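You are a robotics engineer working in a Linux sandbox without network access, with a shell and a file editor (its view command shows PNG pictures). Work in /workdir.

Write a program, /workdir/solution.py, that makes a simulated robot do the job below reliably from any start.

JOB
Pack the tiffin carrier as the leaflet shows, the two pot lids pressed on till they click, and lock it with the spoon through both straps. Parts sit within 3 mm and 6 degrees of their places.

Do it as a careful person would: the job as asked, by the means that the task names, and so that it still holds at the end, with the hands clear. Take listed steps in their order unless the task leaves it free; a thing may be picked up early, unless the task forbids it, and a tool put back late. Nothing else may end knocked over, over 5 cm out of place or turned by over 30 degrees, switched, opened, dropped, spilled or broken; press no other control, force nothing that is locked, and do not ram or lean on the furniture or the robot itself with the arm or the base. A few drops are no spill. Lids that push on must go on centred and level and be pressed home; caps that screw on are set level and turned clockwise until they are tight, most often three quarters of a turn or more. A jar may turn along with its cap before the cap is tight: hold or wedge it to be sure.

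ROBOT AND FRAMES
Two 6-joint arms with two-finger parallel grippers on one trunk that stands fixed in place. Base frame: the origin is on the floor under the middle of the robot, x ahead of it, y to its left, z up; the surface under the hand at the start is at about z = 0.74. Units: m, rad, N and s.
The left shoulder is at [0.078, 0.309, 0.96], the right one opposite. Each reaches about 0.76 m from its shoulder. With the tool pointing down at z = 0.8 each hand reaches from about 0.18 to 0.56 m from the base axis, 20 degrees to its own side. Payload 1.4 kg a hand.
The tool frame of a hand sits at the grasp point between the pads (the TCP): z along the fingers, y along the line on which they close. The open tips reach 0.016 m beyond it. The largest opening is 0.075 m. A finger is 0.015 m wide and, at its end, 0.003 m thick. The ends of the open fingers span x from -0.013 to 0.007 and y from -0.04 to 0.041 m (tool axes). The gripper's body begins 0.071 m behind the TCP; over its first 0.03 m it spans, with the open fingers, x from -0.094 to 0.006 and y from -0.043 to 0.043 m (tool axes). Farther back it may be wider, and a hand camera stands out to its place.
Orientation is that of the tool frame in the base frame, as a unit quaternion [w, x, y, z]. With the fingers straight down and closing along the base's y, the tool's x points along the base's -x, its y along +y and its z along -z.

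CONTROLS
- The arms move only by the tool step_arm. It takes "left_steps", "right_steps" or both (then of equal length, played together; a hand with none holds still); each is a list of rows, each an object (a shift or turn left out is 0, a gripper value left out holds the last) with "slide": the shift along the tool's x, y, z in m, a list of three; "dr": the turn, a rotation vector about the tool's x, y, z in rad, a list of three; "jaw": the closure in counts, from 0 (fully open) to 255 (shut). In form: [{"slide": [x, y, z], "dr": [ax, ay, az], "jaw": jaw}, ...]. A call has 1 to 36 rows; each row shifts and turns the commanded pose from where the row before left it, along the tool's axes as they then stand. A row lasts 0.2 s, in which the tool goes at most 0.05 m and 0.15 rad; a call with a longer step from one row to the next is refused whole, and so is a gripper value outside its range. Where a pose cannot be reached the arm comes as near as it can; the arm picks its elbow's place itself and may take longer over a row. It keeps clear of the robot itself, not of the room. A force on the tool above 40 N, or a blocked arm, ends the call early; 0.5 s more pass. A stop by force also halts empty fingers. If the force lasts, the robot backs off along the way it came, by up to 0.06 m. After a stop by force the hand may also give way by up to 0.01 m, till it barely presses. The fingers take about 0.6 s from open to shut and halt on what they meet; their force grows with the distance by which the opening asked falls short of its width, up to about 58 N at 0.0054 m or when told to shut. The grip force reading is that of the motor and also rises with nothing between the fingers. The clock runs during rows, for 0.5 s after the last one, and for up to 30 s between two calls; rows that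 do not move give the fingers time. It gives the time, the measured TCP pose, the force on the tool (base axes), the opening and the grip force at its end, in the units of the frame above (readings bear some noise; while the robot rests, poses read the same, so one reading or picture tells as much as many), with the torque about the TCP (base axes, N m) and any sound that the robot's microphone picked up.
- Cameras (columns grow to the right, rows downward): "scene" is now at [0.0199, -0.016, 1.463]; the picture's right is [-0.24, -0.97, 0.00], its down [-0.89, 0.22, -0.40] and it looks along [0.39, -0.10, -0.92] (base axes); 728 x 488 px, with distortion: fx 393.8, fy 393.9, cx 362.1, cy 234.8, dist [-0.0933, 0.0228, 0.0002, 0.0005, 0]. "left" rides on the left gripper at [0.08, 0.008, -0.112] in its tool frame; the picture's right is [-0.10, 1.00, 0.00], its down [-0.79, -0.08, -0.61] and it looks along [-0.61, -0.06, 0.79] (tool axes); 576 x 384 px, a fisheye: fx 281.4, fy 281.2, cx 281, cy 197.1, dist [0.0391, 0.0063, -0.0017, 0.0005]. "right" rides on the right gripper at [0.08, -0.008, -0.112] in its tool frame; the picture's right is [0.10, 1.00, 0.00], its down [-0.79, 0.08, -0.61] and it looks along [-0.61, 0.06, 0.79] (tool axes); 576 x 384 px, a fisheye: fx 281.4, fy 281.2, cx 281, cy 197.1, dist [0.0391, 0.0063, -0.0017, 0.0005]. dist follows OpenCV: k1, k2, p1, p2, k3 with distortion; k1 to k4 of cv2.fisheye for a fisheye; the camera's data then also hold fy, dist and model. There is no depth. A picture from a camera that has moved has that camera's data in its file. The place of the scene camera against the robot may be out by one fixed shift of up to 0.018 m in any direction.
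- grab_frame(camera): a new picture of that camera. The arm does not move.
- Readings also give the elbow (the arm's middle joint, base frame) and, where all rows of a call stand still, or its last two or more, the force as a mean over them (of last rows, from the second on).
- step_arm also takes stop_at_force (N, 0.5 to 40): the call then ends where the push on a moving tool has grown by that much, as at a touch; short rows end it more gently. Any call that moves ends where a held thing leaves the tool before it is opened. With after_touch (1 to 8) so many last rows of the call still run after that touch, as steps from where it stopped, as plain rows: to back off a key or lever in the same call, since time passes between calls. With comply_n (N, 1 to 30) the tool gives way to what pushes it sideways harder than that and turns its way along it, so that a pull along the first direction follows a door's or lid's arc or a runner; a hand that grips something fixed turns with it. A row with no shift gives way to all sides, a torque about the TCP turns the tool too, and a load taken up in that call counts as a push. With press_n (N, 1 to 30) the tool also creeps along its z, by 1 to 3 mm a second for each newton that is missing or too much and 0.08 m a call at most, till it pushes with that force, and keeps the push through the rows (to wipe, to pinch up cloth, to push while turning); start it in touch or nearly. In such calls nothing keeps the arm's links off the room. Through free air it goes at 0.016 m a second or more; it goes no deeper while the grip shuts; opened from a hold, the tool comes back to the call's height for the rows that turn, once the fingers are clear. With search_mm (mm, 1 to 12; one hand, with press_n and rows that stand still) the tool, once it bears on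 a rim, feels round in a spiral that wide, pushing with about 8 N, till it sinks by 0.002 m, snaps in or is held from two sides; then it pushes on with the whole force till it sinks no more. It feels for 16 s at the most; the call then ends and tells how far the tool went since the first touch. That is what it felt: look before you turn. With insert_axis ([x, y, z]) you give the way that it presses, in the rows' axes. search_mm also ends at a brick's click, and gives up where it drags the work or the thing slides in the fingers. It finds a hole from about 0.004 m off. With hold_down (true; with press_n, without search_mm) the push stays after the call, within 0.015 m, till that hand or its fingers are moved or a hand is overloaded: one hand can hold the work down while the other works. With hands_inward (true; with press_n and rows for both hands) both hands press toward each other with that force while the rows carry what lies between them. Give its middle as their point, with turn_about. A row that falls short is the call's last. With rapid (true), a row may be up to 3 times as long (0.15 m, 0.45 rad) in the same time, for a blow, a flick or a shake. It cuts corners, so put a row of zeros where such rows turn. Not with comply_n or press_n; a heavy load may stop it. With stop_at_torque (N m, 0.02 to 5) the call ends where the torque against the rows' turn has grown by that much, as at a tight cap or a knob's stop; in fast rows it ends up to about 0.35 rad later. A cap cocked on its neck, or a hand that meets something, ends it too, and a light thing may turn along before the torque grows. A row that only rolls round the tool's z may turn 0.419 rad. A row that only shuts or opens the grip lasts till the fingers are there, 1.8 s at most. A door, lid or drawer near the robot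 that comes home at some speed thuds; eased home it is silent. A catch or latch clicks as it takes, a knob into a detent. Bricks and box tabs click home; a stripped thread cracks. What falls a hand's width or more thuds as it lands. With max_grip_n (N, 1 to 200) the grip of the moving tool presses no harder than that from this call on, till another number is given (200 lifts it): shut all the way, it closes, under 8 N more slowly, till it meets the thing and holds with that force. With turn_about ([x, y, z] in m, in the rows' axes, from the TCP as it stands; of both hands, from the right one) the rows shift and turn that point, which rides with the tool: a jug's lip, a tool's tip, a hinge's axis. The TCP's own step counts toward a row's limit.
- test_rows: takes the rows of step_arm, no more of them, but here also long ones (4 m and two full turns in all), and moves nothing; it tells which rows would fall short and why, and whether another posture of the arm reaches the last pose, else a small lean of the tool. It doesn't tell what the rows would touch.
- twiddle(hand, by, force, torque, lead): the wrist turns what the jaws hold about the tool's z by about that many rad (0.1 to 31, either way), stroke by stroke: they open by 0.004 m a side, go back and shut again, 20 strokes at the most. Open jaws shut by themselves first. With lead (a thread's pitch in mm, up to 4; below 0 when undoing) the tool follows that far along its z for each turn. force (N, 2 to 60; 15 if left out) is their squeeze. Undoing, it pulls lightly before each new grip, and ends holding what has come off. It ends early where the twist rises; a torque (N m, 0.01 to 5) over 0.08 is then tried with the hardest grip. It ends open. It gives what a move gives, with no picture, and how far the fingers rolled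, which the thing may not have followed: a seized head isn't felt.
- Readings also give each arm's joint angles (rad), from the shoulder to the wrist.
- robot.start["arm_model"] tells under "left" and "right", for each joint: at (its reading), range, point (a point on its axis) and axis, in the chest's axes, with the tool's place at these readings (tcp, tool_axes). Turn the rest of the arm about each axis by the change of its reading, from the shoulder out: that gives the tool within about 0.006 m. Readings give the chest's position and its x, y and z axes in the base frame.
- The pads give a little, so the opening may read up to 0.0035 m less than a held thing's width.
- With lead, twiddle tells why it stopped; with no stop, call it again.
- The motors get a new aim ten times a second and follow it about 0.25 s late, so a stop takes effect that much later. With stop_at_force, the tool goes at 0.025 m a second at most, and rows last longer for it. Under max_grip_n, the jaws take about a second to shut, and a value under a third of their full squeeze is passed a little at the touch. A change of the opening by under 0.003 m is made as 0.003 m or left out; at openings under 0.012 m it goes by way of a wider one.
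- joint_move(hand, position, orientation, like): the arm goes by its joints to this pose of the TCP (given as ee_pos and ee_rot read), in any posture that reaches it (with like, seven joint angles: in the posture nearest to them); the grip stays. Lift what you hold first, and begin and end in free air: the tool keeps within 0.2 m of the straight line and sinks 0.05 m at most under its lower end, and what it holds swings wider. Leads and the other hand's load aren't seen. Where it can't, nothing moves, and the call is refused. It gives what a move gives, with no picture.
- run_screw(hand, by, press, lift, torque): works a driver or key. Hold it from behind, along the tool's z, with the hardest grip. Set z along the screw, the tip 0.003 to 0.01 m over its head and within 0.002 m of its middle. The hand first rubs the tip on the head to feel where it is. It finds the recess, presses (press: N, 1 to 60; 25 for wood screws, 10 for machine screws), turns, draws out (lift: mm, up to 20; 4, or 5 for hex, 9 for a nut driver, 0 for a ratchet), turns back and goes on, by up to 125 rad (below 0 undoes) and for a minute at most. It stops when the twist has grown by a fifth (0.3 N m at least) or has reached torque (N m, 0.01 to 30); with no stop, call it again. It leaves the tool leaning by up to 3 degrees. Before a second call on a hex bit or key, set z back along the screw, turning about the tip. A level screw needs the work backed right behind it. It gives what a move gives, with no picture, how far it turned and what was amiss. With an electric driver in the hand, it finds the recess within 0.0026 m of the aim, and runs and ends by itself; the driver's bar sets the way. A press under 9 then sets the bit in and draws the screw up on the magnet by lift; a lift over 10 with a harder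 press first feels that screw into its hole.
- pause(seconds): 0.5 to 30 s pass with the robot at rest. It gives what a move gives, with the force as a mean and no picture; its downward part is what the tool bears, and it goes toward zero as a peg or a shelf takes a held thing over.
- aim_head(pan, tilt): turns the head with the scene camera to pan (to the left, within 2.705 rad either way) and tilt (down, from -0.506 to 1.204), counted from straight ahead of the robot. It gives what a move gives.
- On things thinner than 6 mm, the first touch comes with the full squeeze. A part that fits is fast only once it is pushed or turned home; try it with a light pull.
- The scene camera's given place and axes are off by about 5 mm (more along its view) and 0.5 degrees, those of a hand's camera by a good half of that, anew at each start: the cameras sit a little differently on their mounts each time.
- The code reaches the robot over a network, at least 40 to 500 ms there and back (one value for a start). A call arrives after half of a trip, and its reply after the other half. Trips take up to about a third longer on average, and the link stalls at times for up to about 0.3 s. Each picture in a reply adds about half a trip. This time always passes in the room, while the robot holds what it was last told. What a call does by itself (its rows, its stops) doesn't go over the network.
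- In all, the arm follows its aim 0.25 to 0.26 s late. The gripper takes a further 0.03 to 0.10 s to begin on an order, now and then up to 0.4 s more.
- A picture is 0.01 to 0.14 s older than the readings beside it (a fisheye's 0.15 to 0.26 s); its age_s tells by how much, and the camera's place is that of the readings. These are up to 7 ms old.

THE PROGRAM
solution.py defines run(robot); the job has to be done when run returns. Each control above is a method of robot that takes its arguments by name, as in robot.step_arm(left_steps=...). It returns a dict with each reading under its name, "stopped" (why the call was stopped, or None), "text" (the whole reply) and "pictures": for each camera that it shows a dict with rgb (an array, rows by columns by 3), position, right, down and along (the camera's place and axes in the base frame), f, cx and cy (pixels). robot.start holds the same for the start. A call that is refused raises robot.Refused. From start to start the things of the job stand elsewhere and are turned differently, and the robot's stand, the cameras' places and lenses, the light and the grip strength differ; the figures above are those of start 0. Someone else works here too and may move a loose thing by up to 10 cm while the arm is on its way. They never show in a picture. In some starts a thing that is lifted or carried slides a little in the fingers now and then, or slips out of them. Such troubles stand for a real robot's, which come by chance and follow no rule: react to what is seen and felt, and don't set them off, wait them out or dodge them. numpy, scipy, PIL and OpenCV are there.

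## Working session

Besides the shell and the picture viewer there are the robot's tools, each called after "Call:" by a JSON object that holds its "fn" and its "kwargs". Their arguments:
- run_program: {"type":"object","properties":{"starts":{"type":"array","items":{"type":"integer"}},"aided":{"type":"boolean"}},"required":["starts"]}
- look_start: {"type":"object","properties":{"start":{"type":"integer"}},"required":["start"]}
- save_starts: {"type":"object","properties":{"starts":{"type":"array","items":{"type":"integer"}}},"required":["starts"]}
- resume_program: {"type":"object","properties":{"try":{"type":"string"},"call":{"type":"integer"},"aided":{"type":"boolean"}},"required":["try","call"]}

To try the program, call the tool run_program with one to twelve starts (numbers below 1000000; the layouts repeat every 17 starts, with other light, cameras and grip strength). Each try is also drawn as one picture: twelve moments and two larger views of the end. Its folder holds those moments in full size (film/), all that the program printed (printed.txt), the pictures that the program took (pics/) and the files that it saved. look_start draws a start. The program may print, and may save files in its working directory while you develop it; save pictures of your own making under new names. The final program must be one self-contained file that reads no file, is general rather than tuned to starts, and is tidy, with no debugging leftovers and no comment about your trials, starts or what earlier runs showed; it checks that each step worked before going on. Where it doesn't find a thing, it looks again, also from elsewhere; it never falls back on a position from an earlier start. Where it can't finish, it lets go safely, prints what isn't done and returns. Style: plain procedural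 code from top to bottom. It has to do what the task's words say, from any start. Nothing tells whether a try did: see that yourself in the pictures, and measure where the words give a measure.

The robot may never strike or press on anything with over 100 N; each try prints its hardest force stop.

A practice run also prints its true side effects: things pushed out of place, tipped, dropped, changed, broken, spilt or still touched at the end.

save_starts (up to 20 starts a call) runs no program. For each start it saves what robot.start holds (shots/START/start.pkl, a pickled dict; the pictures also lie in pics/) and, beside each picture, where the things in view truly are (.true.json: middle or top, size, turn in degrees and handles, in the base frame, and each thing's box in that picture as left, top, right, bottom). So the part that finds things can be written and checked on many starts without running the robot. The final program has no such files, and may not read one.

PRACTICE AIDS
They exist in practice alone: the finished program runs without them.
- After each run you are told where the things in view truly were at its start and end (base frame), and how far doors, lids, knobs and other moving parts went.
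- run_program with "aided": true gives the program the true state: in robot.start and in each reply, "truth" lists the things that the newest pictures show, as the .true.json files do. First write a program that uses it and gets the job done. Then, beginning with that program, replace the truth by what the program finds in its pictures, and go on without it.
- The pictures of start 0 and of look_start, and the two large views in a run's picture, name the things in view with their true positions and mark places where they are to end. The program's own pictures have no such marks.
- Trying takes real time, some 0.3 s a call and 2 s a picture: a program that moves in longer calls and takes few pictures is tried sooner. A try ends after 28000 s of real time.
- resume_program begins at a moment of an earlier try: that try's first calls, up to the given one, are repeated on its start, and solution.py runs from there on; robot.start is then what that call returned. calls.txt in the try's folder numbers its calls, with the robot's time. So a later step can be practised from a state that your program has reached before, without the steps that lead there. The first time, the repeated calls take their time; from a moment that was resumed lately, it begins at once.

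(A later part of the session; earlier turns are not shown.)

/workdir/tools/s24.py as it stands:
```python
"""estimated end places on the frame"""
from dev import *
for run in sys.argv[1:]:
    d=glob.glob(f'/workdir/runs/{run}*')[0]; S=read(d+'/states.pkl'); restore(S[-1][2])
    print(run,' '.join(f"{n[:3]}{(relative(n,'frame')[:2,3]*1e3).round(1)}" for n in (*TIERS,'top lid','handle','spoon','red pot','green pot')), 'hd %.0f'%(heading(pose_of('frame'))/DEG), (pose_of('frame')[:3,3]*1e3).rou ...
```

Call:
{"fn": "run_program", "kwargs": {"starts": [102,103,104,105,106,107,108,109,114,116,117,118]}}

```text
start 102: the program ran to its end; ended at 1488 s after 826 calls; force stops 0; side effects: none; picture: runs/029_start102/film.png
truly, at the start (base frame, m): tiffin frame middle [0.441, -0.11, 0.854], turned -86.0 degrees; rice tier middle [0.498, 0.046, 0.765], turned -90.0 degrees; inner lid middle [0.256, -0.259, 0.747], turned 100.0 degrees; curry tier middle [0.524, 0.21, 0.765], turned 106.0 degrees; inner lid middle [0.408, -0.381, 0.747], turned -78.0 degrees; chapati tier middle [0.33, 0.077, 0.765], turned -94.0 degrees; inner lid middle [0.494, -0.246, 0.747], turned -87.0 degrees; empty tier middle [0.355, 0.225, 0.765], turned 4.0 degrees; green chutney pot middle [0.399, 0.351, 0.753], turned -78.0 degrees; red pickle pot middle [0.668, 0.288, 0.753], turned -113.0 degrees; top lid middle [0.269, -0.502, 0.75], turned 85.0 degrees; carrying handle middle [0.314, -0.09, 0.764], turned -87.0 degrees; locking spoon middle [0.534, -0.476, 0.756], turned -72.0 degrees; green pot lid middle [0.22, 0.036, 0.745], turned -87.0 degrees; red pot lid middle [0.197, -0.039, 0.745], turned -87.0 degrees; gauge tube middle [0.49, 0.47, 0.822],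 turned -90.0 degrees
truly, at the end (base frame, m): tiffin frame middle [0.418, -0.135, 0.854], turned -139.0 degrees; rice tier middle [0.419, -0.135, 0.77], turned -139.0 degrees; curry tier middle [0.419, -0.134, 0.815], turned 41.0 degrees; chapati tier middle [0.419, -0.134, 0.86], turned -139.0 degrees; empty tier middle [0.419, -0.135, 0.905], turned -139.0 degrees; top lid middle [0.42, -0.135, 0.935], turned 167.0 degrees; carrying handle middle [0.419, -0.134, 0.97], turned -139.0 degrees; locking spoon middle [0.406, -0.144, 0.95], turned -139.0 degrees; sealing ring middle [0.345, 0.48, 0.745], turned -90.0 degrees; urn lid middle [0.34, 0.67, 0.759], turned -90.0 degrees
The carrier is packed and locked.
   p[826] scene spon:0.70/0 hane!:0.30/0 topd:0.61/0 frae:0.85/0

start 103: the program ran to its end; ended at 1701 s after 928 calls; force stops 0; side effects: none; picture: runs/029_start103/film.png
truly, at the start (base frame, m): tiffin frame middle [0.391, 0.005, 0.854], turned -90.0 degrees; rice tier middle [0.539, 0.062, 0.765], turned -99.0 degrees; inner lid middle [0.288, -0.135, 0.747], turned 91.0 degrees; curry tier middle [0.49, 0.315, 0.765], turned -90.0 degrees; inner lid middle [0.401, -0.31, 0.747], turned -99.0 degrees; chapati tier middle [0.312, 0.178, 0.765], turned 29.0 degrees; inner lid middle [0.533, -0.136, 0.747], turned -89.0 degrees; empty tier middle [0.3, 0.342, 0.765], turned -2.0 degrees; green chutney pot middle [0.466, 0.425, 0.753], turned 34.0 degrees; top lid middle [0.358, -0.447, 0.75], turned -172.0 degrees; carrying handle middle [0.281, 0.005, 0.764], turned -88.0 degrees; locking spoon middle [0.5, -0.385, 0.756], turned -91.0 degrees; green pot lid middle [0.193, -0.183, 0.745], turned -84.0 degrees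; red pot lid middle [0.197, -0.022, 0.745], turned -81.0 degrees
truly, at the end (base frame, m): tiffin frame middle [0.418, -0.176, 0.854], turned -146.0 degrees; rice tier middle [0.419, -0.175, 0.77], turned -147.0 degrees; curry tier middle [0.419, -0.175, 0.815], turned -147.0 degrees; chapati tier middle [0.419, -0.175, 0.86], turned 33.0 degrees; empty tier middle [0.419, -0.175, 0.905], turned -146.0 degrees; top lid middle [0.42, -0.176, 0.935], turned -129.0 degrees; carrying handle middle [0.418, -0.176, 0.97], turned -146.0 degrees; locking spoon middle [0.406, -0.184, 0.95], turned -146.0 degrees; sealing ring middle [0.345, 0.58, 0.745], turned -90.0 degrees
Mishap: the rice tier is not where it was.
Mishap: the right hand was stopped: stopped in row 7 (right hand): the held thing left the tool; the commanded pose is now the mea
The carrier is packed and locked.
   p[928] scene spon:0.80/0 hane!:0.34/0 topd:0.74/0 frae:0.86/0

start 104: the program ran to its end; ended at 1776 s after 1019 calls; force stops 0; side effects: none; picture: runs/029_start104/film.png
truly, at the start (base frame, m): tiffin frame middle [0.508, -0.058, 0.854], turned -177.0 degrees; rice tier middle [0.505, 0.119, 0.765], turned -90.0 degrees; inner lid middle [0.336, -0.205, 0.747], turned -86.0 degrees; curry tier middle [0.517, 0.282, 0.765], turned 151.0 degrees; inner lid middle [0.468, -0.347, 0.747], turned -88.0 degrees; chapati tier middle [0.298, 0.141, 0.765], turned 10.0 degrees; inner lid middle [0.509, -0.207, 0.747], turned -115.0 degrees; empty tier middle [0.32, 0.291, 0.765], turned -8.0 degrees; green chutney pot middle [0.408, 0.405, 0.753], turned -167.0 degrees; top lid middle [0.4, -0.553, 0.75], turned -137.0 degrees; carrying handle middle [0.377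, -0.058, 0.764], turned -96.0 degrees; locking spoon middle [0.58, -0.391, 0.756], turned -91.0 degrees; green pot lid middle [0.313, 0.026, 0.745], turned -82.0 degrees; red pot lid middle [0.318, -0.319, 0.745], turned -169.0 degrees
truly, at the end (base frame, m): tiffin frame middle [0.28, -0.003, 0.854], turned -113.0 degrees; rice tier middle [0.28, -0.002, 0.77], turned -113.0 degrees; curry tier middle [0.281, -0.001, 0.815], turned 67.0 degrees; chapati tier middle [0.281, -0.001, 0.86], turned -113.0 degrees; empty tier middle [0.28, -0.002, 0.905], turned -114.0 degrees; top lid middle [0.281, -0.003, 0.935], turned -52.0 degrees; carrying handle middle [0.28, -0.003, 0.97], turned -113.0 degrees; locking spoon middle [0.274, -0.016, 0.95], turned -112.0 degrees; sealing ring middle [0.395, 0.53, 0.745], turned -90.0 degrees
Mishap: the right hand was stopped: stopped in row 8 (right hand): the held thing left the tool; the commanded pose is now the mea
Mishap: the chapati tier is not where it was.
Mishap: the right hand was stopped: stopped in row 5 (right hand): the held thing left the tool; the commanded pose is now the mea
The carrier is packed and locked.
   p[1019] scene hane:0.64/0 spon:0.64/0 topd:1.00/0 frae:0.92/0

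start 105: the program ran to its end; ended at 1428 s after 797 calls; force stops 0; side effects: none; picture: runs/029_start105/film.png
truly, at the start (base frame, m): tiffin frame middle [0.459, 0.004, 0.854], turned -87.0 degrees; rice tier middle [0.55, 0.15, 0.765], turned -90.0 degrees; inner lid middle [0.385, -0.148, 0.747], turned -157.0 degrees; curry tier middle [0.554, 0.324, 0.765], turned -87.0 degrees; inner lid middle [0.369, -0.321, 0.747], turned -115.0 degrees; chapati tier middle [0.363, 0.147, 0.765], turned 3.0 degrees; inner lid middle [0.698, -0.267, 0.747], turned -72.0 degrees; empty tier middle [0.333, 0.32, 0.765], turned -171.0 degrees; green chutney pot middle [0.7, 0.353, 0.753], turned 148.0 degrees; red pickle pot middle [0.634, 0.461, 0.753], turned 76.0 degrees; top lid middle [0.453, -0.486, 0.75], turned -173.0 degrees; carrying handle middle [0.586, -0.065, 0.764], turned -97.0 degrees; locking spoon middle [0.553, -0.37, 0.756], turned -91.0 degrees; green pot lid middle [0.308, 0.036, 0.745], turned -80.0 degrees; red pot lid middle [0.264, -0.031, 0.745], turned -94.0 degrees; spoon rest middle [0.553, -0.365, 0.748], turned -91.0 degrees
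truly, at the end (base frame, m): tiffin frame middle [0.379, -0.123, 0.854], turned -135.0 degrees; rice tier middle [0.38, -0.123, 0.77], turned -135.0 degrees; curry tier middle [0.38, -0.122, 0.815], turned -135.0 degrees; chapati tier middle [0.38, -0.122, 0.86], turned 45.0 degrees; empty tier middle [0.38, -0.123, 0.905], turned 44.0 degrees; top lid middle [0.379, -0.123, 0.935], turned -127.0 degrees; carrying handle middle [0.378, -0.123, 0.97], turned -135.0 degrees; locking spoon middle [0.369, -0.133, 0.95], turned -135.0 degrees; sealing ring middle [0.395, 0.58, 0.745], turned -90.0 degrees
Mishap: the inner lid 3 is not where it was.
The carrier is packed and locked.
   p[797] scene topd:0.96/0 spon:0.87/1 hane:0.53/1 frae:0.83/0

start 106: the program ran to its end; ended at 1794 s after 942 calls; force stops 0; side effects: none; picture: runs/029_start106/film.png
truly, at the start (base frame, m): tiffin frame middle [0.465, -0.051, 0.854], turned -91.0 degrees; rice tier middle [0.503, 0.103, 0.765], turned -92.0 degrees; inner lid middle [0.278, -0.49, 0.747], turned 157.0 degrees; curry tier middle [0.524, 0.259, 0.765], turned -93.0 degrees; inner lid middle [0.34, -0.322, 0.747], turned -75.0 degrees; chapati tier middle [0.325, 0.099, 0.765], turned 179.0 degrees; inner lid middle [0.518, -0.242, 0.747], turned 164.0 degrees; empty tier middle [0.335, 0.289, 0.765], turned -134.0 degrees; green chutney pot middle [0.653, 0.272, 0.753], turned -132.0 degrees; red pickle pot middle [0.746, 0.332, 0.753], turned 6.0 degrees; top lid middle [0.474, -0.508, 0.75], turned 91.0 degrees; carrying handle middle [0.364, -0.074, 0.764], turned -96.0 degrees; locking spoon middle [0.595, -0.414, 0.756], turned -88.0 degrees; green pot lid middle [0.253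, -0.051, 0.745], turned -59.0 degrees; red pot lid middle [0.264, -0.13, 0.745], turned 157.0 degrees; spoon rest middle [0.595, -0.409, 0.748], turned -88.0 degrees
truly, at the end (base frame, m): tiffin frame middle [0.377, -0.142, 0.854], turned -136.0 degrees; rice tier middle [0.378, -0.142, 0.77], turned -135.0 degrees; curry tier middle [0.378, -0.142, 0.815], turned -136.0 degrees; chapati tier middle [0.378, -0.142, 0.86], turned -135.0 degrees; empty tier middle [0.377, -0.143, 0.905], turned 45.0 degrees; top lid middle [0.378, -0.143, 0.935], turned 148.0 degrees; carrying handle middle [0.378, -0.141, 0.97], turned -136.0 degrees; locking spoon middle [0.367, -0.153, 0.95], turned -137.0 degrees; sealing ring middle [0.395, 0.53, 0.745], turned -90.0 degrees
Mishap: the right hand was stopped: stopped in row 7 (right hand): the held thing left the tool; the commanded pose is now the mea
Mishap: the inner lid 1 is not where it was.
The carrier is packed and locked.
   p[942] scene hane:0.54/0 spon:0.85/0 topd:0.92/0 frae:0.95/0

start 107: the program ran to its end; ended at 1432 s after 927 calls; force stops 0; side effects: none; picture: runs/029_start107/film.png
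truly, at the start (base frame, m): tiffin frame middle [0.51, -0.1, 0.854], turned -90.0 degrees; rice tier middle [0.601, 0.056, 0.765], turned -91.0 degrees; inner lid middle [0.374, -0.261, 0.747], turned -92.0 degrees; curry tier middle [0.582, 0.208, 0.765], turned -89.0 degrees; inner lid middle [0.379, -0.41, 0.747], turned -90.0 degrees; chapati tier middle [0.402, 0.059, 0.765], turned 175.0 degrees; inner lid middle [0.554, -0.246, 0.747], turned -178.0 degrees; empty tier middle [0.412, 0.231, 0.765], turned -166.0 degrees; green chutney pot middle [0.566, 0.329, 0.753], turned -34.0 degrees; red pickle pot middle [0.711, 0.227, 0.753], turned 113.0 degrees; top lid middle [0.404, -0.591, 0.75], turned -101.0 degrees; carrying handle middle [0.381, -0.097, 0.764], turned -85.0 degrees; locking spoon middle [0.582, -0.446, 0.756], turned -119.0 degrees; green pot lid middle [0.304, -0.048, 0.745], turned -102.0 degrees; red pot lid middle [0.301, -0.122, 0.745], turned -103.0 degrees; sealing ring middle [0.445, 0.48, 0.745], turned -90.0 degrees
truly, at the end (base frame, m): tiffin frame middle [0.415, -0.251, 0.854], turned -157.0 degrees; rice tier middle [0.417, -0.251, 0.77], turned -157.0 degrees; curry tier middle [0.416, -0.251, 0.815], turned -157.0 degrees; chapati tier middle [0.416, -0.252, 0.86], turned -157.0 degrees; empty tier middle [0.415, -0.253, 0.905], turned 23.0 degrees; top lid middle [0.416, -0.252, 0.935], turned -59.0 degrees; carrying handle middle [0.416, -0.252, 0.97], turned -156.0 degrees; locking spoon middle [0.402, -0.258, 0.95], turned -157.0 degrees
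Mishap: the right hand was stopped: stopped in row 9 (right hand): the held thing left the tool; the commanded pose is now the mea
The carrier is packed and locked.
   p[927] scene spon:0.47/0 hane:0.40/0 topd:0.91/0 frae:0.85/0

start 108: the program ran to its end; ended at 2605 s after 1598 calls; force stops 0; side effects: none; picture: runs/029_start108/film.png
truly, at the start (base frame, m): tiffin frame middle [0.409, -0.002, 0.854], turned -98.0 degrees; rice tier middle [0.5, 0.15, 0.765], turned -90.0 degrees; inner lid middle [0.266, -0.244, 0.747], turned -171.0 degrees; curry tier middle [0.492, 0.312, 0.765], turned -89.0 degrees; inner lid middle [0.405, -0.284, 0.747], turned -82.0 degrees; chapati tier middle [0.342, 0.149, 0.765], turned -8.0 degrees; inner lid middle [0.464, -0.141, 0.747], turned -89.0 degrees; empty tier middle [0.334, 0.335, 0.765], turned -80.0 degrees; green chutney pot middle [0.616, 0.33, 0.753], turned -112.0 degrees; red pickle pot middle [0.618, 0.426, 0.753], turned 180.0 degrees; top lid middle [0.317, -0.489, 0.75], turned -52.0 degrees; carrying handle middle [0.261, -0.025, 0.764], turned -92.0 degrees; locking spoon middle [0.514, -0.363, 0.756], turned -79.0 degrees; green pot lid middle [0.347, -0.126, 0.745], turned -149.0 degrees; red pot lid middle [0.529, -0.039, 0.745], turned -176.0 degrees; sealing ring middle [0.345, 0.58, 0.745], turned -90.0 degrees
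truly, at the end (base frame, m): tiffin frame middle [0.363, -0.014, 0.854], turned -123.0 degrees; rice tier middle [0.363, -0.015, 0.77], turned 57.0 degrees; curry tier middle [0.364, -0.013, 0.815], turned 57.0 degrees; chapati tier middle [0.364, -0.014, 0.86], turned -123.0 degrees; empty tier middle [0.364, -0.013, 0.905], turned -122.0 degrees; top lid middle [0.365, -0.014, 0.935], turned 25.0 degrees; carrying handle middle [0.363, -0.015, 0.97], turned -124.0 degrees; locking spoon middle [0.356, -0.027, 0.95], turned -123.0 degrees; sealing ring middle [0.345, 0.58, 0.745], turned -90.0 degrees
Mishap: the left hand was stopped: stopped in row 4 (left hand): the held thing left the tool; the commanded pose is now the measu
Mishap: the left hand was stopped: stopped in row 4 (left hand): the held thing left the tool; the commanded pose is now the measu
Mishap: the right hand was stopped: stopped in row 4 (right hand): the held thing left the tool; the commanded pose is now the mea
Mishap: the right hand does not get to the red lid.
Mishap: the right hand does not get to the red lid.
The carrier is packed and locked.
   p[1598] scene spon:0.91/0 hane:0.65/1 topd:0.91/1 frae:0.91/0

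start 109: the program ran to its end; ended at 1513 s after 878 calls; force stops 0; side effects: none; picture: runs/029_start109/film.png
truly, at the start (base frame, m): tiffin frame middle [0.546, -0.228, 0.854], turned -4.0 degrees; rice tier middle [0.534, 0.058, 0.765], turned -88.0 degrees; inner lid middle [0.333, -0.267, 0.747], turned 81.0 degrees; curry tier middle [0.548, 0.211, 0.765], turned -90.0 degrees; inner lid middle [0.466, -0.439, 0.747], turned -94.0 degrees; chapati tier middle [0.31, 0.085, 0.765], turned -108.0 degrees; inner lid middle [0.706, -0.368, 0.747], turned 177.0 degrees; empty tier middle [0.324, 0.273, 0.765], turned 171.0 degrees; green chutney pot middle [0.447, 0.324, 0.753], turned 178.0 degrees; red pickle pot middle [0.54, 0.376, 0.753], turned 64.0 degrees; top lid middle [0.3, -0.543, 0.75], turned 54.0 degrees; carrying handle middle [0.4, -0.108, 0.764], turned 109.0 degrees; locking spoon middle [0.564, -0.433, 0.756], turned -86.0 degrees; green pot lid middle [0.24, -0.071, 0.745], turned -90.0 degrees; red pot lid middle [0.529, -0.063, 0.745], turned 154.0 degrees; sealing ring middle [0.395, 0.48, 0.745], turned -90.0 degrees
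truly, at the end (base frame, m): tiffin frame middle [0.375, -0.119, 0.854], turned -136.0 degrees; rice tier middle [0.375, -0.119, 0.77], turned -135.0 degrees; curry tier middle [0.376, -0.118, 0.815], turned -135.0 degrees; chapati tier middle [0.376, -0.118, 0.86], turned -135.0 degrees; empty tier middle [0.377, -0.118, 0.905], turned 43.0 degrees; top lid middle [0.376, -0.119, 0.935], turned 106.0 degrees; carrying handle middle [0.375, -0.119, 0.97], turned 44.0 degrees; locking spoon middle [0.364, -0.129, 0.95], turned -137.0 degrees
Mishap: the right hand was stopped: stopped in row 9 (right hand): the held thing left the tool; the commanded pose is now the mea
The carrier is packed and locked.
   p[878] scene hane:0.54/0 spon:0.91/0 topd:0.92/0 frae:0.96/0

start 114: the program ran to its end; ended at 1406 s after 748 calls; force stops 0; side effects: none; picture: runs/029_start114/film.png
truly, at the start (base frame, m): tiffin frame middle [0.424, -0.16, 0.854], turned -97.0 degrees; rice tier middle [0.494, -0.006, 0.765], turned -94.0 degrees; inner lid middle [0.248, -0.329, 0.747], turned -173.0 degrees; curry tier middle [0.567, 0.172, 0.765], turned -116.0 degrees; inner lid middle [0.412, -0.447, 0.747], turned -84.0 degrees; chapati tier middle [0.307, 0.014, 0.765], turned -93.0 degrees; inner lid middle [0.5, -0.315, 0.747], turned -96.0 degrees; empty tier middle [0.312, 0.181, 0.765], turned -96.0 degrees; green chutney pot middle [0.197, 0.211, 0.753], turned 7.0 degrees; red pickle pot middle [0.473, 0.321, 0.753], turned -23.0 degrees; top lid middle [0.328, -0.618, 0.75], turned 29.0 degrees; carrying handle middle [0.284, -0.147, 0.764], turned -99.0 degrees; locking spoon middle [0.526, -0.502, 0.756], turned -107.0 degrees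; green pot lid middle [0.231, -0.442, 0.745], turned 72.0 degrees; red pot lid middle [0.541, -0.199, 0.745], turned 178.0 degrees; sealing ring middle [0.345, 0.43, 0.745], turned -90.0 degrees
truly, at the end (base frame, m): tiffin frame middle [0.388, -0.132, 0.854], turned -138.0 degrees; rice tier middle [0.389, -0.131, 0.77], turned -138.0 degrees; curry tier middle [0.39, -0.132, 0.815], turned -138.0 degrees; chapati tier middle [0.389, -0.133, 0.86], turned -138.0 degrees; empty tier middle [0.389, -0.132, 0.905], turned -138.0 degrees; top lid middle [0.39, -0.132, 0.935], turned 102.0 degrees; carrying handle middle [0.388, -0.131, 0.97], turned -138.0 degrees; locking spoon middle [0.378, -0.142, 0.95], turned -138.0 degrees; urn lid middle [0.34, 0.62, 0.759], turned -90.0 degrees; sealing ring middle [0.345, 0.43, 0.745], turned -90.0 degrees
The carrier is packed and locked.
   p[748] scene hane:0.46/0 spon:0.78/0 topd:0.75/1 frae:0.87/0

start 116: the program ran to its end; ended at 1631 s after 1069 calls; force stops 0; side effects: none; picture: runs/029_start116/film.png
truly, at the start (base frame, m): tiffin frame middle [0.397, -0.02, 0.854], turned -92.0 degrees; rice tier middle [0.507, 0.173, 0.765], turned -62.0 degrees; inner lid middle [0.405, -0.163, 0.747], turned -90.0 degrees; curry tier middle [0.467, 0.351, 0.765], turned -92.0 degrees; inner lid middle [0.381, -0.301, 0.747], turned -103.0 degrees; chapati tier middle [0.323, 0.171, 0.765], turned -110.0 degrees; inner lid middle [0.546, 0.015, 0.747], turned -172.0 degrees; empty tier middle [0.263, 0.346, 0.765], turned 1.0 degrees; green chutney pot middle [0.626, 0.332, 0.753], turned -123.0 degrees; red pickle pot middle [0.651, 0.516, 0.753], turned 61.0 degrees; top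 lid middle [0.412, -0.441, 0.75], turned 1.0 degrees; carrying handle middle [0.295, 0.0, 0.764], turned -90.0 degrees; locking spoon middle [0.556, -0.321, 0.756], turned -83.0 degrees; green pot lid middle [0.237, 0.014, 0.745], turned -95.0 degrees; red pot lid middle [0.19, -0.063, 0.745], turned 2.0 degrees; sealing ring middle [0.345, 0.58, 0.745], turned -90.0 degrees
truly, at the end (base frame, m): tiffin frame middle [0.389, -0.121, 0.854], turned -133.0 degrees; rice tier middle [0.39, -0.121, 0.77], turned -132.0 degrees; curry tier middle [0.39, -0.12, 0.815], turned -133.0 degrees; chapati tier middle [0.389, -0.119, 0.86], turned -133.0 degrees; empty tier middle [0.389, -0.118, 0.905], turned -133.0 degrees; top lid middle [0.389, -0.119, 0.935], turned 57.0 degrees; carrying handle middle [0.388, -0.121, 0.97], turned -132.0 degrees; locking spoon middle [0.379, -0.131, 0.95], turned -132.0 degrees; sealing ring middle [0.345, 0.58, 0.745], turned -90.0 degrees
Mishap: the left hand does not get to the inner lid 3.
Mishap: the right hand was stopped: stopped in row 6 (right hand): the held thing left the tool; the commanded pose is now the mea
Mishap: the green lid cannot be lined up.
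The carrier is packed and locked.
   p[1069] scene hane:0.55/0 spon:0.88/0 topd:0.88/0 frae:0.90/0

start 117: the program ran to its end; ended at 1430 s after 892 calls; force stops 0; side effects: none; picture: runs/029_start117/film.png
truly, at the start (base frame, m): tiffin frame middle [0.41, -0.107, 0.854], turned -89.0 degrees; rice tier middle [0.499, 0.051, 0.765], turned -82.0 degrees; inner lid middle [0.342, -0.262, 0.747], turned -84.0 degrees; curry tier middle [0.547, 0.224, 0.765], turned 147.0 degrees; inner lid middle [0.448, -0.412, 0.747], turned -99.0 degrees; chapati tier middle [0.326, 0.088, 0.765], turned -88.0 degrees; inner lid middle [0.525, -0.255, 0.747], turned -75.0 degrees; empty tier middle [0.298, 0.243, 0.765], turned -86.0 degrees; green chutney pot middle [0.405, 0.313, 0.753], turned -127.0 degrees; red pickle pot middle [0.478, 0.368, 0.753], turned 135.0 degrees; top lid middle [0.466, -0.549, 0.75], turned -97.0 degrees; carrying handle middle [0.268, -0.071, 0.764], turned -94.0 degrees; locking spoon middle [0.623, -0.44, 0.756], turned -126.0 degrees; green pot lid middle [0.241, -0.38, 0.745], turned 113.0 degrees; red pot lid middle [0.211, -0.206, 0.745], turned 174.0 degrees
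truly, at the end (base frame, m): tiffin frame middle [0.386, -0.117, 0.854], turned -135.0 degrees; rice tier middle [0.387, -0.117, 0.77], turned -135.0 degrees; curry tier middle [0.388, -0.117, 0.815], turned 45.0 degrees; chapati tier middle [0.388, -0.117, 0.86], turned -135.0 degrees; empty tier middle [0.387, -0.117, 0.905], turned -135.0 degrees; top lid middle [0.387, -0.117, 0.935], turned -47.0 degrees; carrying handle middle [0.387, -0.116, 0.97], turned -135.0 degrees; locking spoon middle [0.377, -0.128, 0.95], turned -135.0 degrees; sealing ring middle [0.345, 0.48, 0.745], turned -90.0 degrees; urn lid middle [0.34, 0.67, 0.759], turned -90.0 degrees
Mishap: the red pot is not where it was.
The carrier is packed and locked.
   p[892] scene hane:0.50/0 spon:0.70/0 topd:0.95/0 frae:0.90/0

start 118: the program ran to its end; ended at 1338 s after 788 calls; force stops 0; side effects: none; picture: runs/029_start118/film.png
truly, at the start (base frame, m): tiffin frame middle [0.466, -0.149, 0.854], turned -91.0 degrees; rice tier middle [0.515, 0.012, 0.765], turned -88.0 degrees; inner lid middle [0.334, -0.307, 0.747], turned -106.0 degrees; curry tier middle [0.549, 0.163, 0.765], turned 90.0 degrees; inner lid middle [0.412, -0.454, 0.747], turned -88.0 degrees; chapati tier middle [0.308, 0.023, 0.765], turned 155.0 degrees; inner lid middle [0.53, -0.289, 0.747], turned -97.0 degrees; empty tier middle [0.317, 0.216, 0.765], turned -95.0 degrees; green chutney pot middle [0.658, 0.303, 0.753], turned -91.0 degrees; red pickle pot middle [0.597, 0.316, 0.753], turned 176.0 degrees; top lid middle [0.397, -0.667, 0.75], turned 119.0 degrees; carrying handle middle [0.335, -0.146, 0.764], turned -100.0 degrees; locking spoon middle [0.569, -0.463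, 0.756], turned -98.0 degrees; green pot lid middle [0.262, -0.111, 0.745], turned -69.0 degrees; red pot lid middle [0.594, -0.153, 0.745], turned -177.0 degrees; sealing ring middle [0.395, 0.43, 0.745], turned -90.0 degrees
truly, at the end (base frame, m): tiffin frame middle [0.425, -0.2, 0.854], turned -149.0 degrees; rice tier middle [0.426, -0.199, 0.77], turned -149.0 degrees; curry tier middle [0.425, -0.199, 0.815], turned 31.0 degrees; chapati tier middle [0.426, -0.199, 0.86], turned -149.0 degrees; empty tier middle [0.426, -0.2, 0.905], turned -149.0 degrees; top lid middle [0.427, -0.199, 0.935], turned -178.0 degrees; carrying handle middle [0.425, -0.2, 0.97], turned -150.0 degrees; locking spoon middle [0.411, -0.207, 0.95], turned -149.0 degrees
Mishap: no free way for the right hand.
The carrier is packed and locked.
   p[788] scene spon:0.66/0 hane!:0.35/0 topd:0.90/0 frae:0.88/0
```

```bash
cd /workdir; export OMP_NUM_THREADS=1; grep -n "Mishap\|=====" runs/029_start108/trace.txt | cut -c1-130; cd tools; timeout 500 python s24.py 029_start102 029_start103 029_start104 029_start105 029_start106 029_start107 029_start108 029_start109 029_start114 029_start116 029_start117 029_start118 | cut -c1-220
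```

```text
28:===== frame right 0.3 lean 16 [ 60.5  -2.5 193.7] table [354.3 -44.1]
64:===== rice tier left 0.3 lean 0 [11.5 54.  51. ] table [470.  50.]
75:Mishap: the left hand was stopped: stopped in row 4 (left hand): the held thing left the tool; the commanded pose is now the me
81:===== rice tier left 0.7 lean 24 [29.5 46.8 50.2] table [470.  50.]
91:Mishap: the left hand was stopped: stopped in row 4 (left hand): the held thing left the tool; the commanded pose is now the me
97:===== rice tier left 0.3 lean 8 [-21.3  50.9  50.9] table [240. 210.]
127:===== rice tier right 3.6 lean 24 [15.1 53.2 50.2] frame [353.9 -45.3]
198:===== inner lid 1 right 0.8 lean 8 [ 1.3  0.  20.9] rice tier [354.5 -45.7]
238:===== curry tier left 0.4 lean 16 [-34.5  43.2  50.7] table [ 240. -200.]
272:===== curry tier right 1.0 lean 16 [-13.9  53.5  50.7] rice tier [354.1 -45.9]
335:===== inner lid 2 right 0.7 lean 8 [ 1.3  0.  20.9] curry tier [354.5 -45.2]
379:===== chapati tier left 0.2 lean 16 [-24.7  49.4  50.7] table [290. 110.]
410:===== chapati tier right 0.5 lean 16 [-13.9  53.5  50.7] curry tier [354.6 -45.4]
421:Mishap: the right hand was stopped: stopped in row 4 (right hand): the held thing left the tool; the commanded pose is now the
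427:===== chapati tier right 1.2 lean 24 [15.1 53.2 50.2] curry tier [354.6 -45.3]
486:===== inner lid 3 right 0.6 lean 16 [-2.5  0.  20.7] chapati tier [354.6 -46.1]
523:===== empty tier left 0.2 lean 8 [ 1.3 55.2 50.9] table [290. 110.]
553:===== empty tier right 0.7 lean 16 [-13.9  53.5  50.7] chapati tier [355.1 -45.2]
608:===== red pot left 1.5 lean 32 [-4.8  0.  29.6] table [240.  70.]
642:===== red pot right 1.3 lean 0 [ 0.  0. 31.] empty tier [375.7 -59.3]
683:===== green pot left 1.5 lean 32 [-4.8  0.  29.6] table [240.  70.]
715:===== green pot right 1.3 lean 0 [ 0.  0. 31.] empty tier [334.1 -30.8]
757:===== red lid right 5.7 lean 46 [-6.5  0.  16.3] table [320. 100.]
779:Mishap: the right hand does not get to the red lid.
784:===== red lid right 6.8 lean 46 [-6.5  0.  16.3] table [320. 100.]
806:Mishap: the right hand does not get to the red lid.
811:===== red lid right 7.8 lean 46 [-6.5  0.  16.3] table [320. 100.]
833:Mishap: the right hand does not get to the red lid.
838:===== red lid right 8.7 lean 50 [-6.9  0.  15.8] table [320. 100.]
867:===== red lid right 1.4 lean 8 [ 1.3  0.  18.9] red pot [376.1 -58.9]
912:===== green lid right 1.1 lean 0 [ 0.  0. 19.] green pot [337.5 -29. ]
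957:===== top lid right 0.6 lean 16 [-2.5  0.  27.2] empty tier [357.5 -42.7]
997:===== handle right 0.9 lean 20 [-2.5  1.8 47.5] frame [357.3 -44.3]
1050:===== spoon right 2.6 lean 0 [72.  0.  8.] frame [349.1 -56.8]
1695:Mishap: the spoon cannot be lined up.
1717:===== spoon right 1.0 lean 0 [72.  0.  8.] frame [348.1 -58.2]
029_start102 ric[-0.9  0.7] cur[-1.3  0. ] cha[-0.7 -0.2] emp[-0.7 -0.3] top[-1.2  1.6] han[-1.3  0.4] spo[15.3 -0.5] red[-1.  26.8] gre[  0.1 -25.7] hd -139 [ 420. -133.  741.]
029_start103 ric[-1.2  0.6] cur[-0.9 -0.1] cha[-0.9  0.1] emp[-1.1  0.8] top[-2.   2.1] han[-0.4  0.6] spo[14.8  1. ] red[-1.  27.4] gre[ -1.4 -25.1] hd -146 [ 420. -185.  741.]
029_start104 ric[-1.2 -0.5] cur[-1.2  0.4] cha[-1.5 -0.3] emp[-0.5 -1. ] top[-0.1  0.9] han[0.8 1.5] spo[15.   0.4] red[-0.5 25.6] gre[ -0.1 -25. ] hd -112 [289.  -2. 741.]
029_start105 ric[-1.   0.6] cur[-0.9  0.4] cha[-1.1 -0.1] emp[-0.5  1.4] top[-0.4  0.5] han[-0.  -0.4] spo[14.9  0.6] red[ 0.7 27. ] gre[ -0.2 -25.1] hd -135 [ 385. -118.  740.]
029_start106 ric[-0.8  0.5] cur[-0.6  0.1] cha[-0.5  0.4] emp[0.6 0.6] top[-0.2  0.4] han[-1.4 -0.7] spo[15.3 -0.3] red[ 0.5 26.8] gre[  1.5 -23.8] hd -136 [ 386. -119.  740.]
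029_start107 ric[-1.   0.6] cur[-0.4 -0.1] cha[0. 0.] emp[ 0.6 -0.2] top[0.  1.7] han[-0.4  0.8] spo[15.9  0.4] red[ 1.2 26.4] gre[ -0.9 -26. ] hd -157 [ 426. -249.  741.]
029_start108 ric[0.2 0.7] cur[-1.6  0.3] cha[-0.7  0.6] emp[-1.1 -0.8] top[-1.3 -0.2] han[1.9 0.2] spo[15.3  0.6] red[-0.9 26.1] gre[ -2.  -24.7] hd -124 [356. -45. 741.]
029_start109 ric[-0.1  0.2] cur[-1.5 -0.1] cha[-1.2 -0.5] emp[-1.  -0.4] top[-1.5 -0.3] han[ 0.1 -0.2] spo[15.2 -0.2] red[-0.4 26.5] gre[ -2.8 -26.1] hd -136 [ 386. -119.  741.]
029_start114 ric[-1.6  0.1] cur[-1.6 -0.1] cha[-0.9  1.1] emp[-1.1  0.3] top[-2.4  0.8] han[-0.9 -0.9] spo[14.2  0.4] red[-1.6 27.5] gre[ -0.4 -23.4] hd -138 [ 394. -131.  741.]
029_start116 ric[-0.8  1. ] cur[-1.8  1.3] cha[-1.  -0.5] emp[-1.5 -2.3] top[-1.7 -1.7] han[0.3 0.3] spo[15.  -0.6] red[-0.5 24. ] gre[ -2.8 -27.2] hd -132 [ 389. -118.  741.]
029_start117 ric[-1.3  0.2] cur[-0.6  0.4] cha[-1.   0.7] emp[0.3 0.7] top[-0.4  0.5] han[-1.2  0.2] spo[15.2  0.4] red[ 0.8 27. ] gre[ -0.7 -24.7] hd -136 [ 389. -118.  740.]
029_start118 ric[-0.8  0.6] cur[-0.6 -0.3] cha[-0.8 -0.9] emp[-0.7  1.4] top[-1.9  0.9] han[0.9 0.6] spo[16.1 -0.9] red[-0.6 27.7] gre[ -0.3 -24.8] hd -149 [ 424. -202.  741.]
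```

```bash
cd /workdir; for r in runs/029_*; do echo $r $(grep -c BLOCKED $r/trace.txt) $(grep BLOCKED $r/trace.txt | sed 's/.*\] \([a-z 0-9]*\) @.*/\1/' | uniq -c | tr -s ' ' | tr '\n' ';'); done; grep -n "Mishap\|=====" runs/029_start116/trace.txt | cut -c1-130
```

```text
runs/029_start102 1 1 spoon;
runs/029_start103 4 4 spoon;
runs/029_start104 1 1 green lid;
runs/029_start105 1 1 spoon;
runs/029_start106 2 2 spoon;
runs/029_start107 8 1 inner lid 3; 2 green pot; 2 red lid; 3 spoon;
runs/029_start108 25 1 handle; 24 spoon;
runs/029_start109 7 4 red lid; 3 green lid;
runs/029_start114 1 1 spoon;
runs/029_start116 15 3 inner lid 2; 2 red lid; 10 green lid;
runs/029_start117 8 5 inner lid 1; 1 handle; 2 spoon;
runs/029_start118 1 1 handle;
27:===== inner lid 1 right 0.0 lean 8 [-1.3  0.  20.9] table [ 470. -230.]
56:===== frame right 0.3 lean 16 [ 60.5  -2.5 193.7] table [ 388.  -118.2]
92:===== rice tier left 0.1 lean 8 [ 1.3 55.2 50.9] table [400.  30.]
123:===== rice tier right 0.7 lean 16 [13.9 53.5 50.7] frame [ 384.8 -120.2]
178:===== inner lid 1 right 0.7 lean 8 [ 1.3  0.  20.9] rice tier [ 385.9 -119.8]
218:===== curry tier left 0.2 lean 16 [ 9.1 54.5 50.7] table [400.  30.]
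249:===== curry tier right 0.2 lean 16 [-13.9  53.5  50.7] rice tier [ 386.4 -119.7]
319:===== inner lid 2 right 0.5 lean 16 [-2.5  0.  20.7] curry tier [ 387.6 -119.3]
399:===== chapati tier right 0.8 lean 24 [-3.7 55.2 50.2] curry tier [ 386.8 -118.9]
459:===== inner lid 3 left 3.0 lean 24 [ 3.7  0.  20.2] table [390.  60.]
482:Mishap: the left hand does not get to the inner lid 3.
487:===== inner lid 3 right 3.5 lean 40 [-5.8  0.  18.9] table [390.  20.]
516:===== inner lid 3 right 0.5 lean 16 [-2.5  0.  20.7] chapati tier [ 386.8 -118.6]
526:Mishap: the right hand was stopped: stopped in row 6 (right hand): the held thing left the tool; the commanded pose is now the
532:===== inner lid 3 right 0.4 lean 16 [-2.5  0.  20.7] chapati tier [ 386.5 -118.7]
572:===== empty tier left 0.3 lean 0 [22.5 50.4 51. ] table [400.  30.]
607:===== empty tier right 0.4 lean 16 [20.2 51.4 50.7] chapati tier [ 385.7 -118.5]
676:===== red pot left 3.3 lean 40 [-5.8  0.  28.9] table [360.   0.]
708:===== red pot right 1.2 lean 0 [ 0.  0. 31.] empty tier [ 402.5 -136.1]
748:===== green pot left 1.5 lean 32 [-4.8  0.  29.6] table [360.  40.]
784:===== green pot right 0.9 lean 0 [ 0.  0. 31.] empty tier [ 366.6 -100.7]
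827:===== red lid right 8.1 lean 8 [ 1.3  0.  18.9] red pot [ 402.2 -136.2]
903:===== green lid right 1.2 lean 0 [ 0.  0. 19.] green pot [367.1 -98.9]
1091:Mishap: the green lid cannot be lined up.
1113:===== green lid right 1.1 lean 0 [ 0.  0. 19.] green pot [369.4 -98. ]
1157:===== top lid right 0.1 lean 16 [-2.5  0.  27.2] empty tier [ 388.1 -115.9]
1202:===== handle right 0.3 lean 16 [-2.5  0.  47.7] frame [ 388.1 -119.1]
1248:===== spoon right 3.6 lean 8 [70.7  0.   7.9] frame [ 378.8 -129.8]
```

```bash
cd /workdir; for s in 102 103 104 105 106 107 109 114 116 117 118; do echo == $s; grep "spoon @frame" runs/029_start$s/trace.txt | grep -A1 "aligned.*@frame \(157\|37\),209" | grep -v "^--" | sed 's/ +-.*//; s/spoon @frame//' | tr '\n' ' ' | cut -c1-900; echo; grep "BLOCKED.*spoon" runs/029_start$s/trace.txt | sed 's/ +-.*//'; done
```

```text
== 102
  aligned[747]  157,209: [-1.0 0.4 0.1 -0.1 -0.3 0.0]   step[751]  147,209: [1.2 1.6 -2.9 0.4 0.3 -0.4]   aligned[799]  37,209: [0.6 0.0 -0.0 -0.1 -0.4 0.2]   step[800]  27,209: [6.4 0.1 -2.5 -0.5 0.2 0.2]   aligned[804]  37,209: [-0.5 0.4 1.0 -0.2 0.6 0.0]   step[808]  27,211: [3.3 1.4 -1.3 -0.5 -0.4 -0.4] 

  BLOCKED[800] spoon @frame 27,209: [6.4 0.1 -2.5 -0.5 0.2 0.2]
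== 103
  aligned[791]  157,209: [0.2 0.3 0.5 -0.0 -0.6 -0.1]   step[795]  147,209: [0.4 1.5 -1.2 0.1 0.1 0.0]   aligned[831]  37,209: [-0.9 0.6 -0.3 0.0 0.6 -0.0]   step[832]  27,209: [7.5 0.4 -1.1 -0.0 0.8 -0.0]   aligned[852]  37,209: [-0.6 0.3 0.3 -0.2 0.4 0.2]   step[853]  27,211: [7.4 -0.6 -2.2 -0.2 0.7 0.3]   aligned[879]  37,209: [-0.2 0.1 -4.5 -0.4 -0.2 0.2]   step[880]  27,207: [7.4 -0.8 -2.2 0.4 -0.0 -0.1]   aligned[890]  37,209: [-0.4 0.9 -0.7 0.1 0.2 -0.0]   step[894]  27,209: [2.0 -1.3 -1.1 -0.7 0.4 0.3] 

  BLOCKED[832] spoon @frame 27,209: [7.5 0.4 -1.1 -0.0 0.8 -0.0]
  BLOCKED[853] spoon @frame 27,211: [7.4 -0.6 -2.2 -0.2 0.7 0.3]
  BLOCKED[880] spoon @frame 27,207: [7.4 -0.8 -2.2 0.4 -0.0 -0.1]
  BLOCKED[902] spoon @frame 15,209: [1.5 -0.8 -0.7 -0.3 0.2 0.1]
== 104
  aligned[957]  157,209: [-0.8 0.7 1.0 0.2 -0.4 0.4]   step[961]  147,209: [1.6 -0.7 -2.0 -1.0 0.8 0.2]   aligned[993]  37,209: [0.2 0.6 0.2 -0.4 0.0 0.0]   step[997]  27,209: [2.1 -0.0 -1.5 -0.3 -0.5 -0.1] 

== 105
  aligned[722]  157,209: [-1.1 0.6 0.6 -0.4 -0.7 0.1]   step[726]  147,209: [1.1 -0.2 -0.3 0.1 0.4 0.1]   aligned[759]  37,209: [1.4 -1.0 0.1 0.1 0.1 -0.2]   step[763]  27,209: [2.7 -0.6 -0.1 -0.8 0.1 0.3] 

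  BLOCKED[771] spoon @frame 15,209: [2.7 -0.5 0.2 -0.0 0.3 0.2]
== 106
  aligned[822]  157,209: [-0.9 0.1 1.5 -0.4 -1.3 0.4]   step[823]  147,209: [6.5 -0.2 -1.8 -0.5 -2.3 -0.2]   aligned[848]  157,209: [-0.2 -0.1 2.4 -0.2 -0.8 0.0]   step[852]  147,211: [0.4 -0.3 -0.3 -0.1 -0.4 0.1]   aligned[893]  37,209: [-0.4 -0.1 1.1 0.2 0.2 0.3]   step[894]  27,211: [6.1 -1.1 -2.3 -0.3 0.7 0.4]   aligned[916]  37,209: [-0.5 -0.1 2.8 -0.2 -0.4 0.5]   step[920]  27,212: [6.5 0.4 -2.5 0.0 0.4 -0.3] 

  BLOCKED[823] spoon @frame 147,209: [6.5 -0.2 -1.8 -0.5 -2.3 -0.2]
  BLOCKED[894] spoon @frame 27,211: [6.1 -1.1 -2.3 -0.3 0.7 0.4]
== 107
  aligned[800]  157,209: [-0.4 -0.3 0.1 -0.2 0.1 0.4]   step[804]  147,209: [-0.2 -0.1 -0.7 -0.1 0.1 0.1]   aligned[845]  37,209: [-0.5 0.4 -0.5 -0.1 0.4 0.2]   step[846]  27,209: [7.0 -0.2 -1.3 -0.1 0.6 0.4]   aligned[873]  37,209: [-0.9 -0.6 1.5 0.1 -0.3 0.5]   step[877]  27,211: [1.0 1.0 -2.5 -0.1 0.1 -0.1] 

  BLOCKED[846] spoon @frame 27,209: [7.0 -0.2 -1.3 -0.1 0.6 0.4]
  BLOCKED[885] spoon @frame 15,211: [1.1 0.5 -1.3 -0.1 -0.4 0.2]
  BLOCKED[897] spoon @frame 15,212: [2.3 0.3 -3.7 -0.3 0.0 0.1]
== 109
  aligned[809]  157,209: [0.6 -0.3 0.3 -0.0 -0.3 -0.1]   step[813]  147,209: [1.0 0.1 -3.2 0.4 0.6 -0.1]   aligned[851]  37,209: [0.1 -0.1 0.8 0.2 -0.3 -0.0]   step[855]  27,209: [1.8 -0.1 0.4 -0.6 -0.0 -0.1] 

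== 114
  aligned[683]  157,209: [1.1 0.7 0.3 -0.0 -0.2 -0.0]   step[684]  147,209: [6.5 0.5 -1.1 -0.1 -1.4 -0.4]   aligned[694]  157,209: [-1.4 0.3 2.5 -0.3 -0.5 0.1]   step[698]  147,211: [1.0 0.6 -1.4 0.2 0.5 -0.0]   aligned[726]  37,209: [-0.8 -0.6 1.0 0.0 0.5 0.1]   step[730]  27,211: [3.3 0.0 -1.4 -0.6 -0.5 0.1] 

  BLOCKED[684] spoon @frame 147,209: [6.5 0.5 -1.1 -0.1 -1.4 -0.4]
== 116
  aligned[1009]  157,209: [-0.4 1.1 -0.3 0.1 -0.5 -0.2]   step[1013]  147,209: [2.8 -1.1 -1.4 0.1 0.6 0.2]   aligned[1047]  37,209: [-0.3 0.5 0.3 0.1 0.3 0.3]   step[1051]  27,209: [2.2 0.7 -1.8 -0.8 -0.2 0.3] 

== 117
  aligned[750]  157,209: [1.2 1.3 -0.3 0.1 -0.3 -0.5]   step[751]  147,209: [7.9 0.2 -5.0 -0.9 -1.3 -0.9]   aligned[779]  157,209: [-0.7 1.1 2.1 0.3 -0.2 0.1]   step[780]  147,211: [7.9 -0.6 -4.9 -0.8 -1.4 -0.3]   aligned[806]  157,209: [1.7 -0.5 -1.2 -0.6 -1.0 0.2]   step[810]  147,207: [-0.0 0.9 2.6 -0.4 -0.3 0.2]   aligned[862]  37,209: [0.5 0.7 -1.6 0.1 0.1 0.0]   step[866]  27,207: [4.5 0.8 1.3 -0.1 1.4 0.4] 

  BLOCKED[751] spoon @frame 147,209: [7.9 0.2 -5.0 -0.9 -1.3 -0.9]
  BLOCKED[780] spoon @frame 147,211: [7.9 -0.6 -4.9 -0.8 -1.4 -0.3]
== 118
  aligned[730]  157,209: [-0.9 -0.5 0.3 -0.1 -0.5 -0.3]   step[734]  147,209: [-0.6 -0.7 -0.2 0.1 0.3 0.2]   aligned[766]  37,209: [1.3 -0.6 -1.1 0.1 0.6 -0.0]   step[770]  27,209: [1.9 0.8 -0.8 -0.4 0.8 0.1] 
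```

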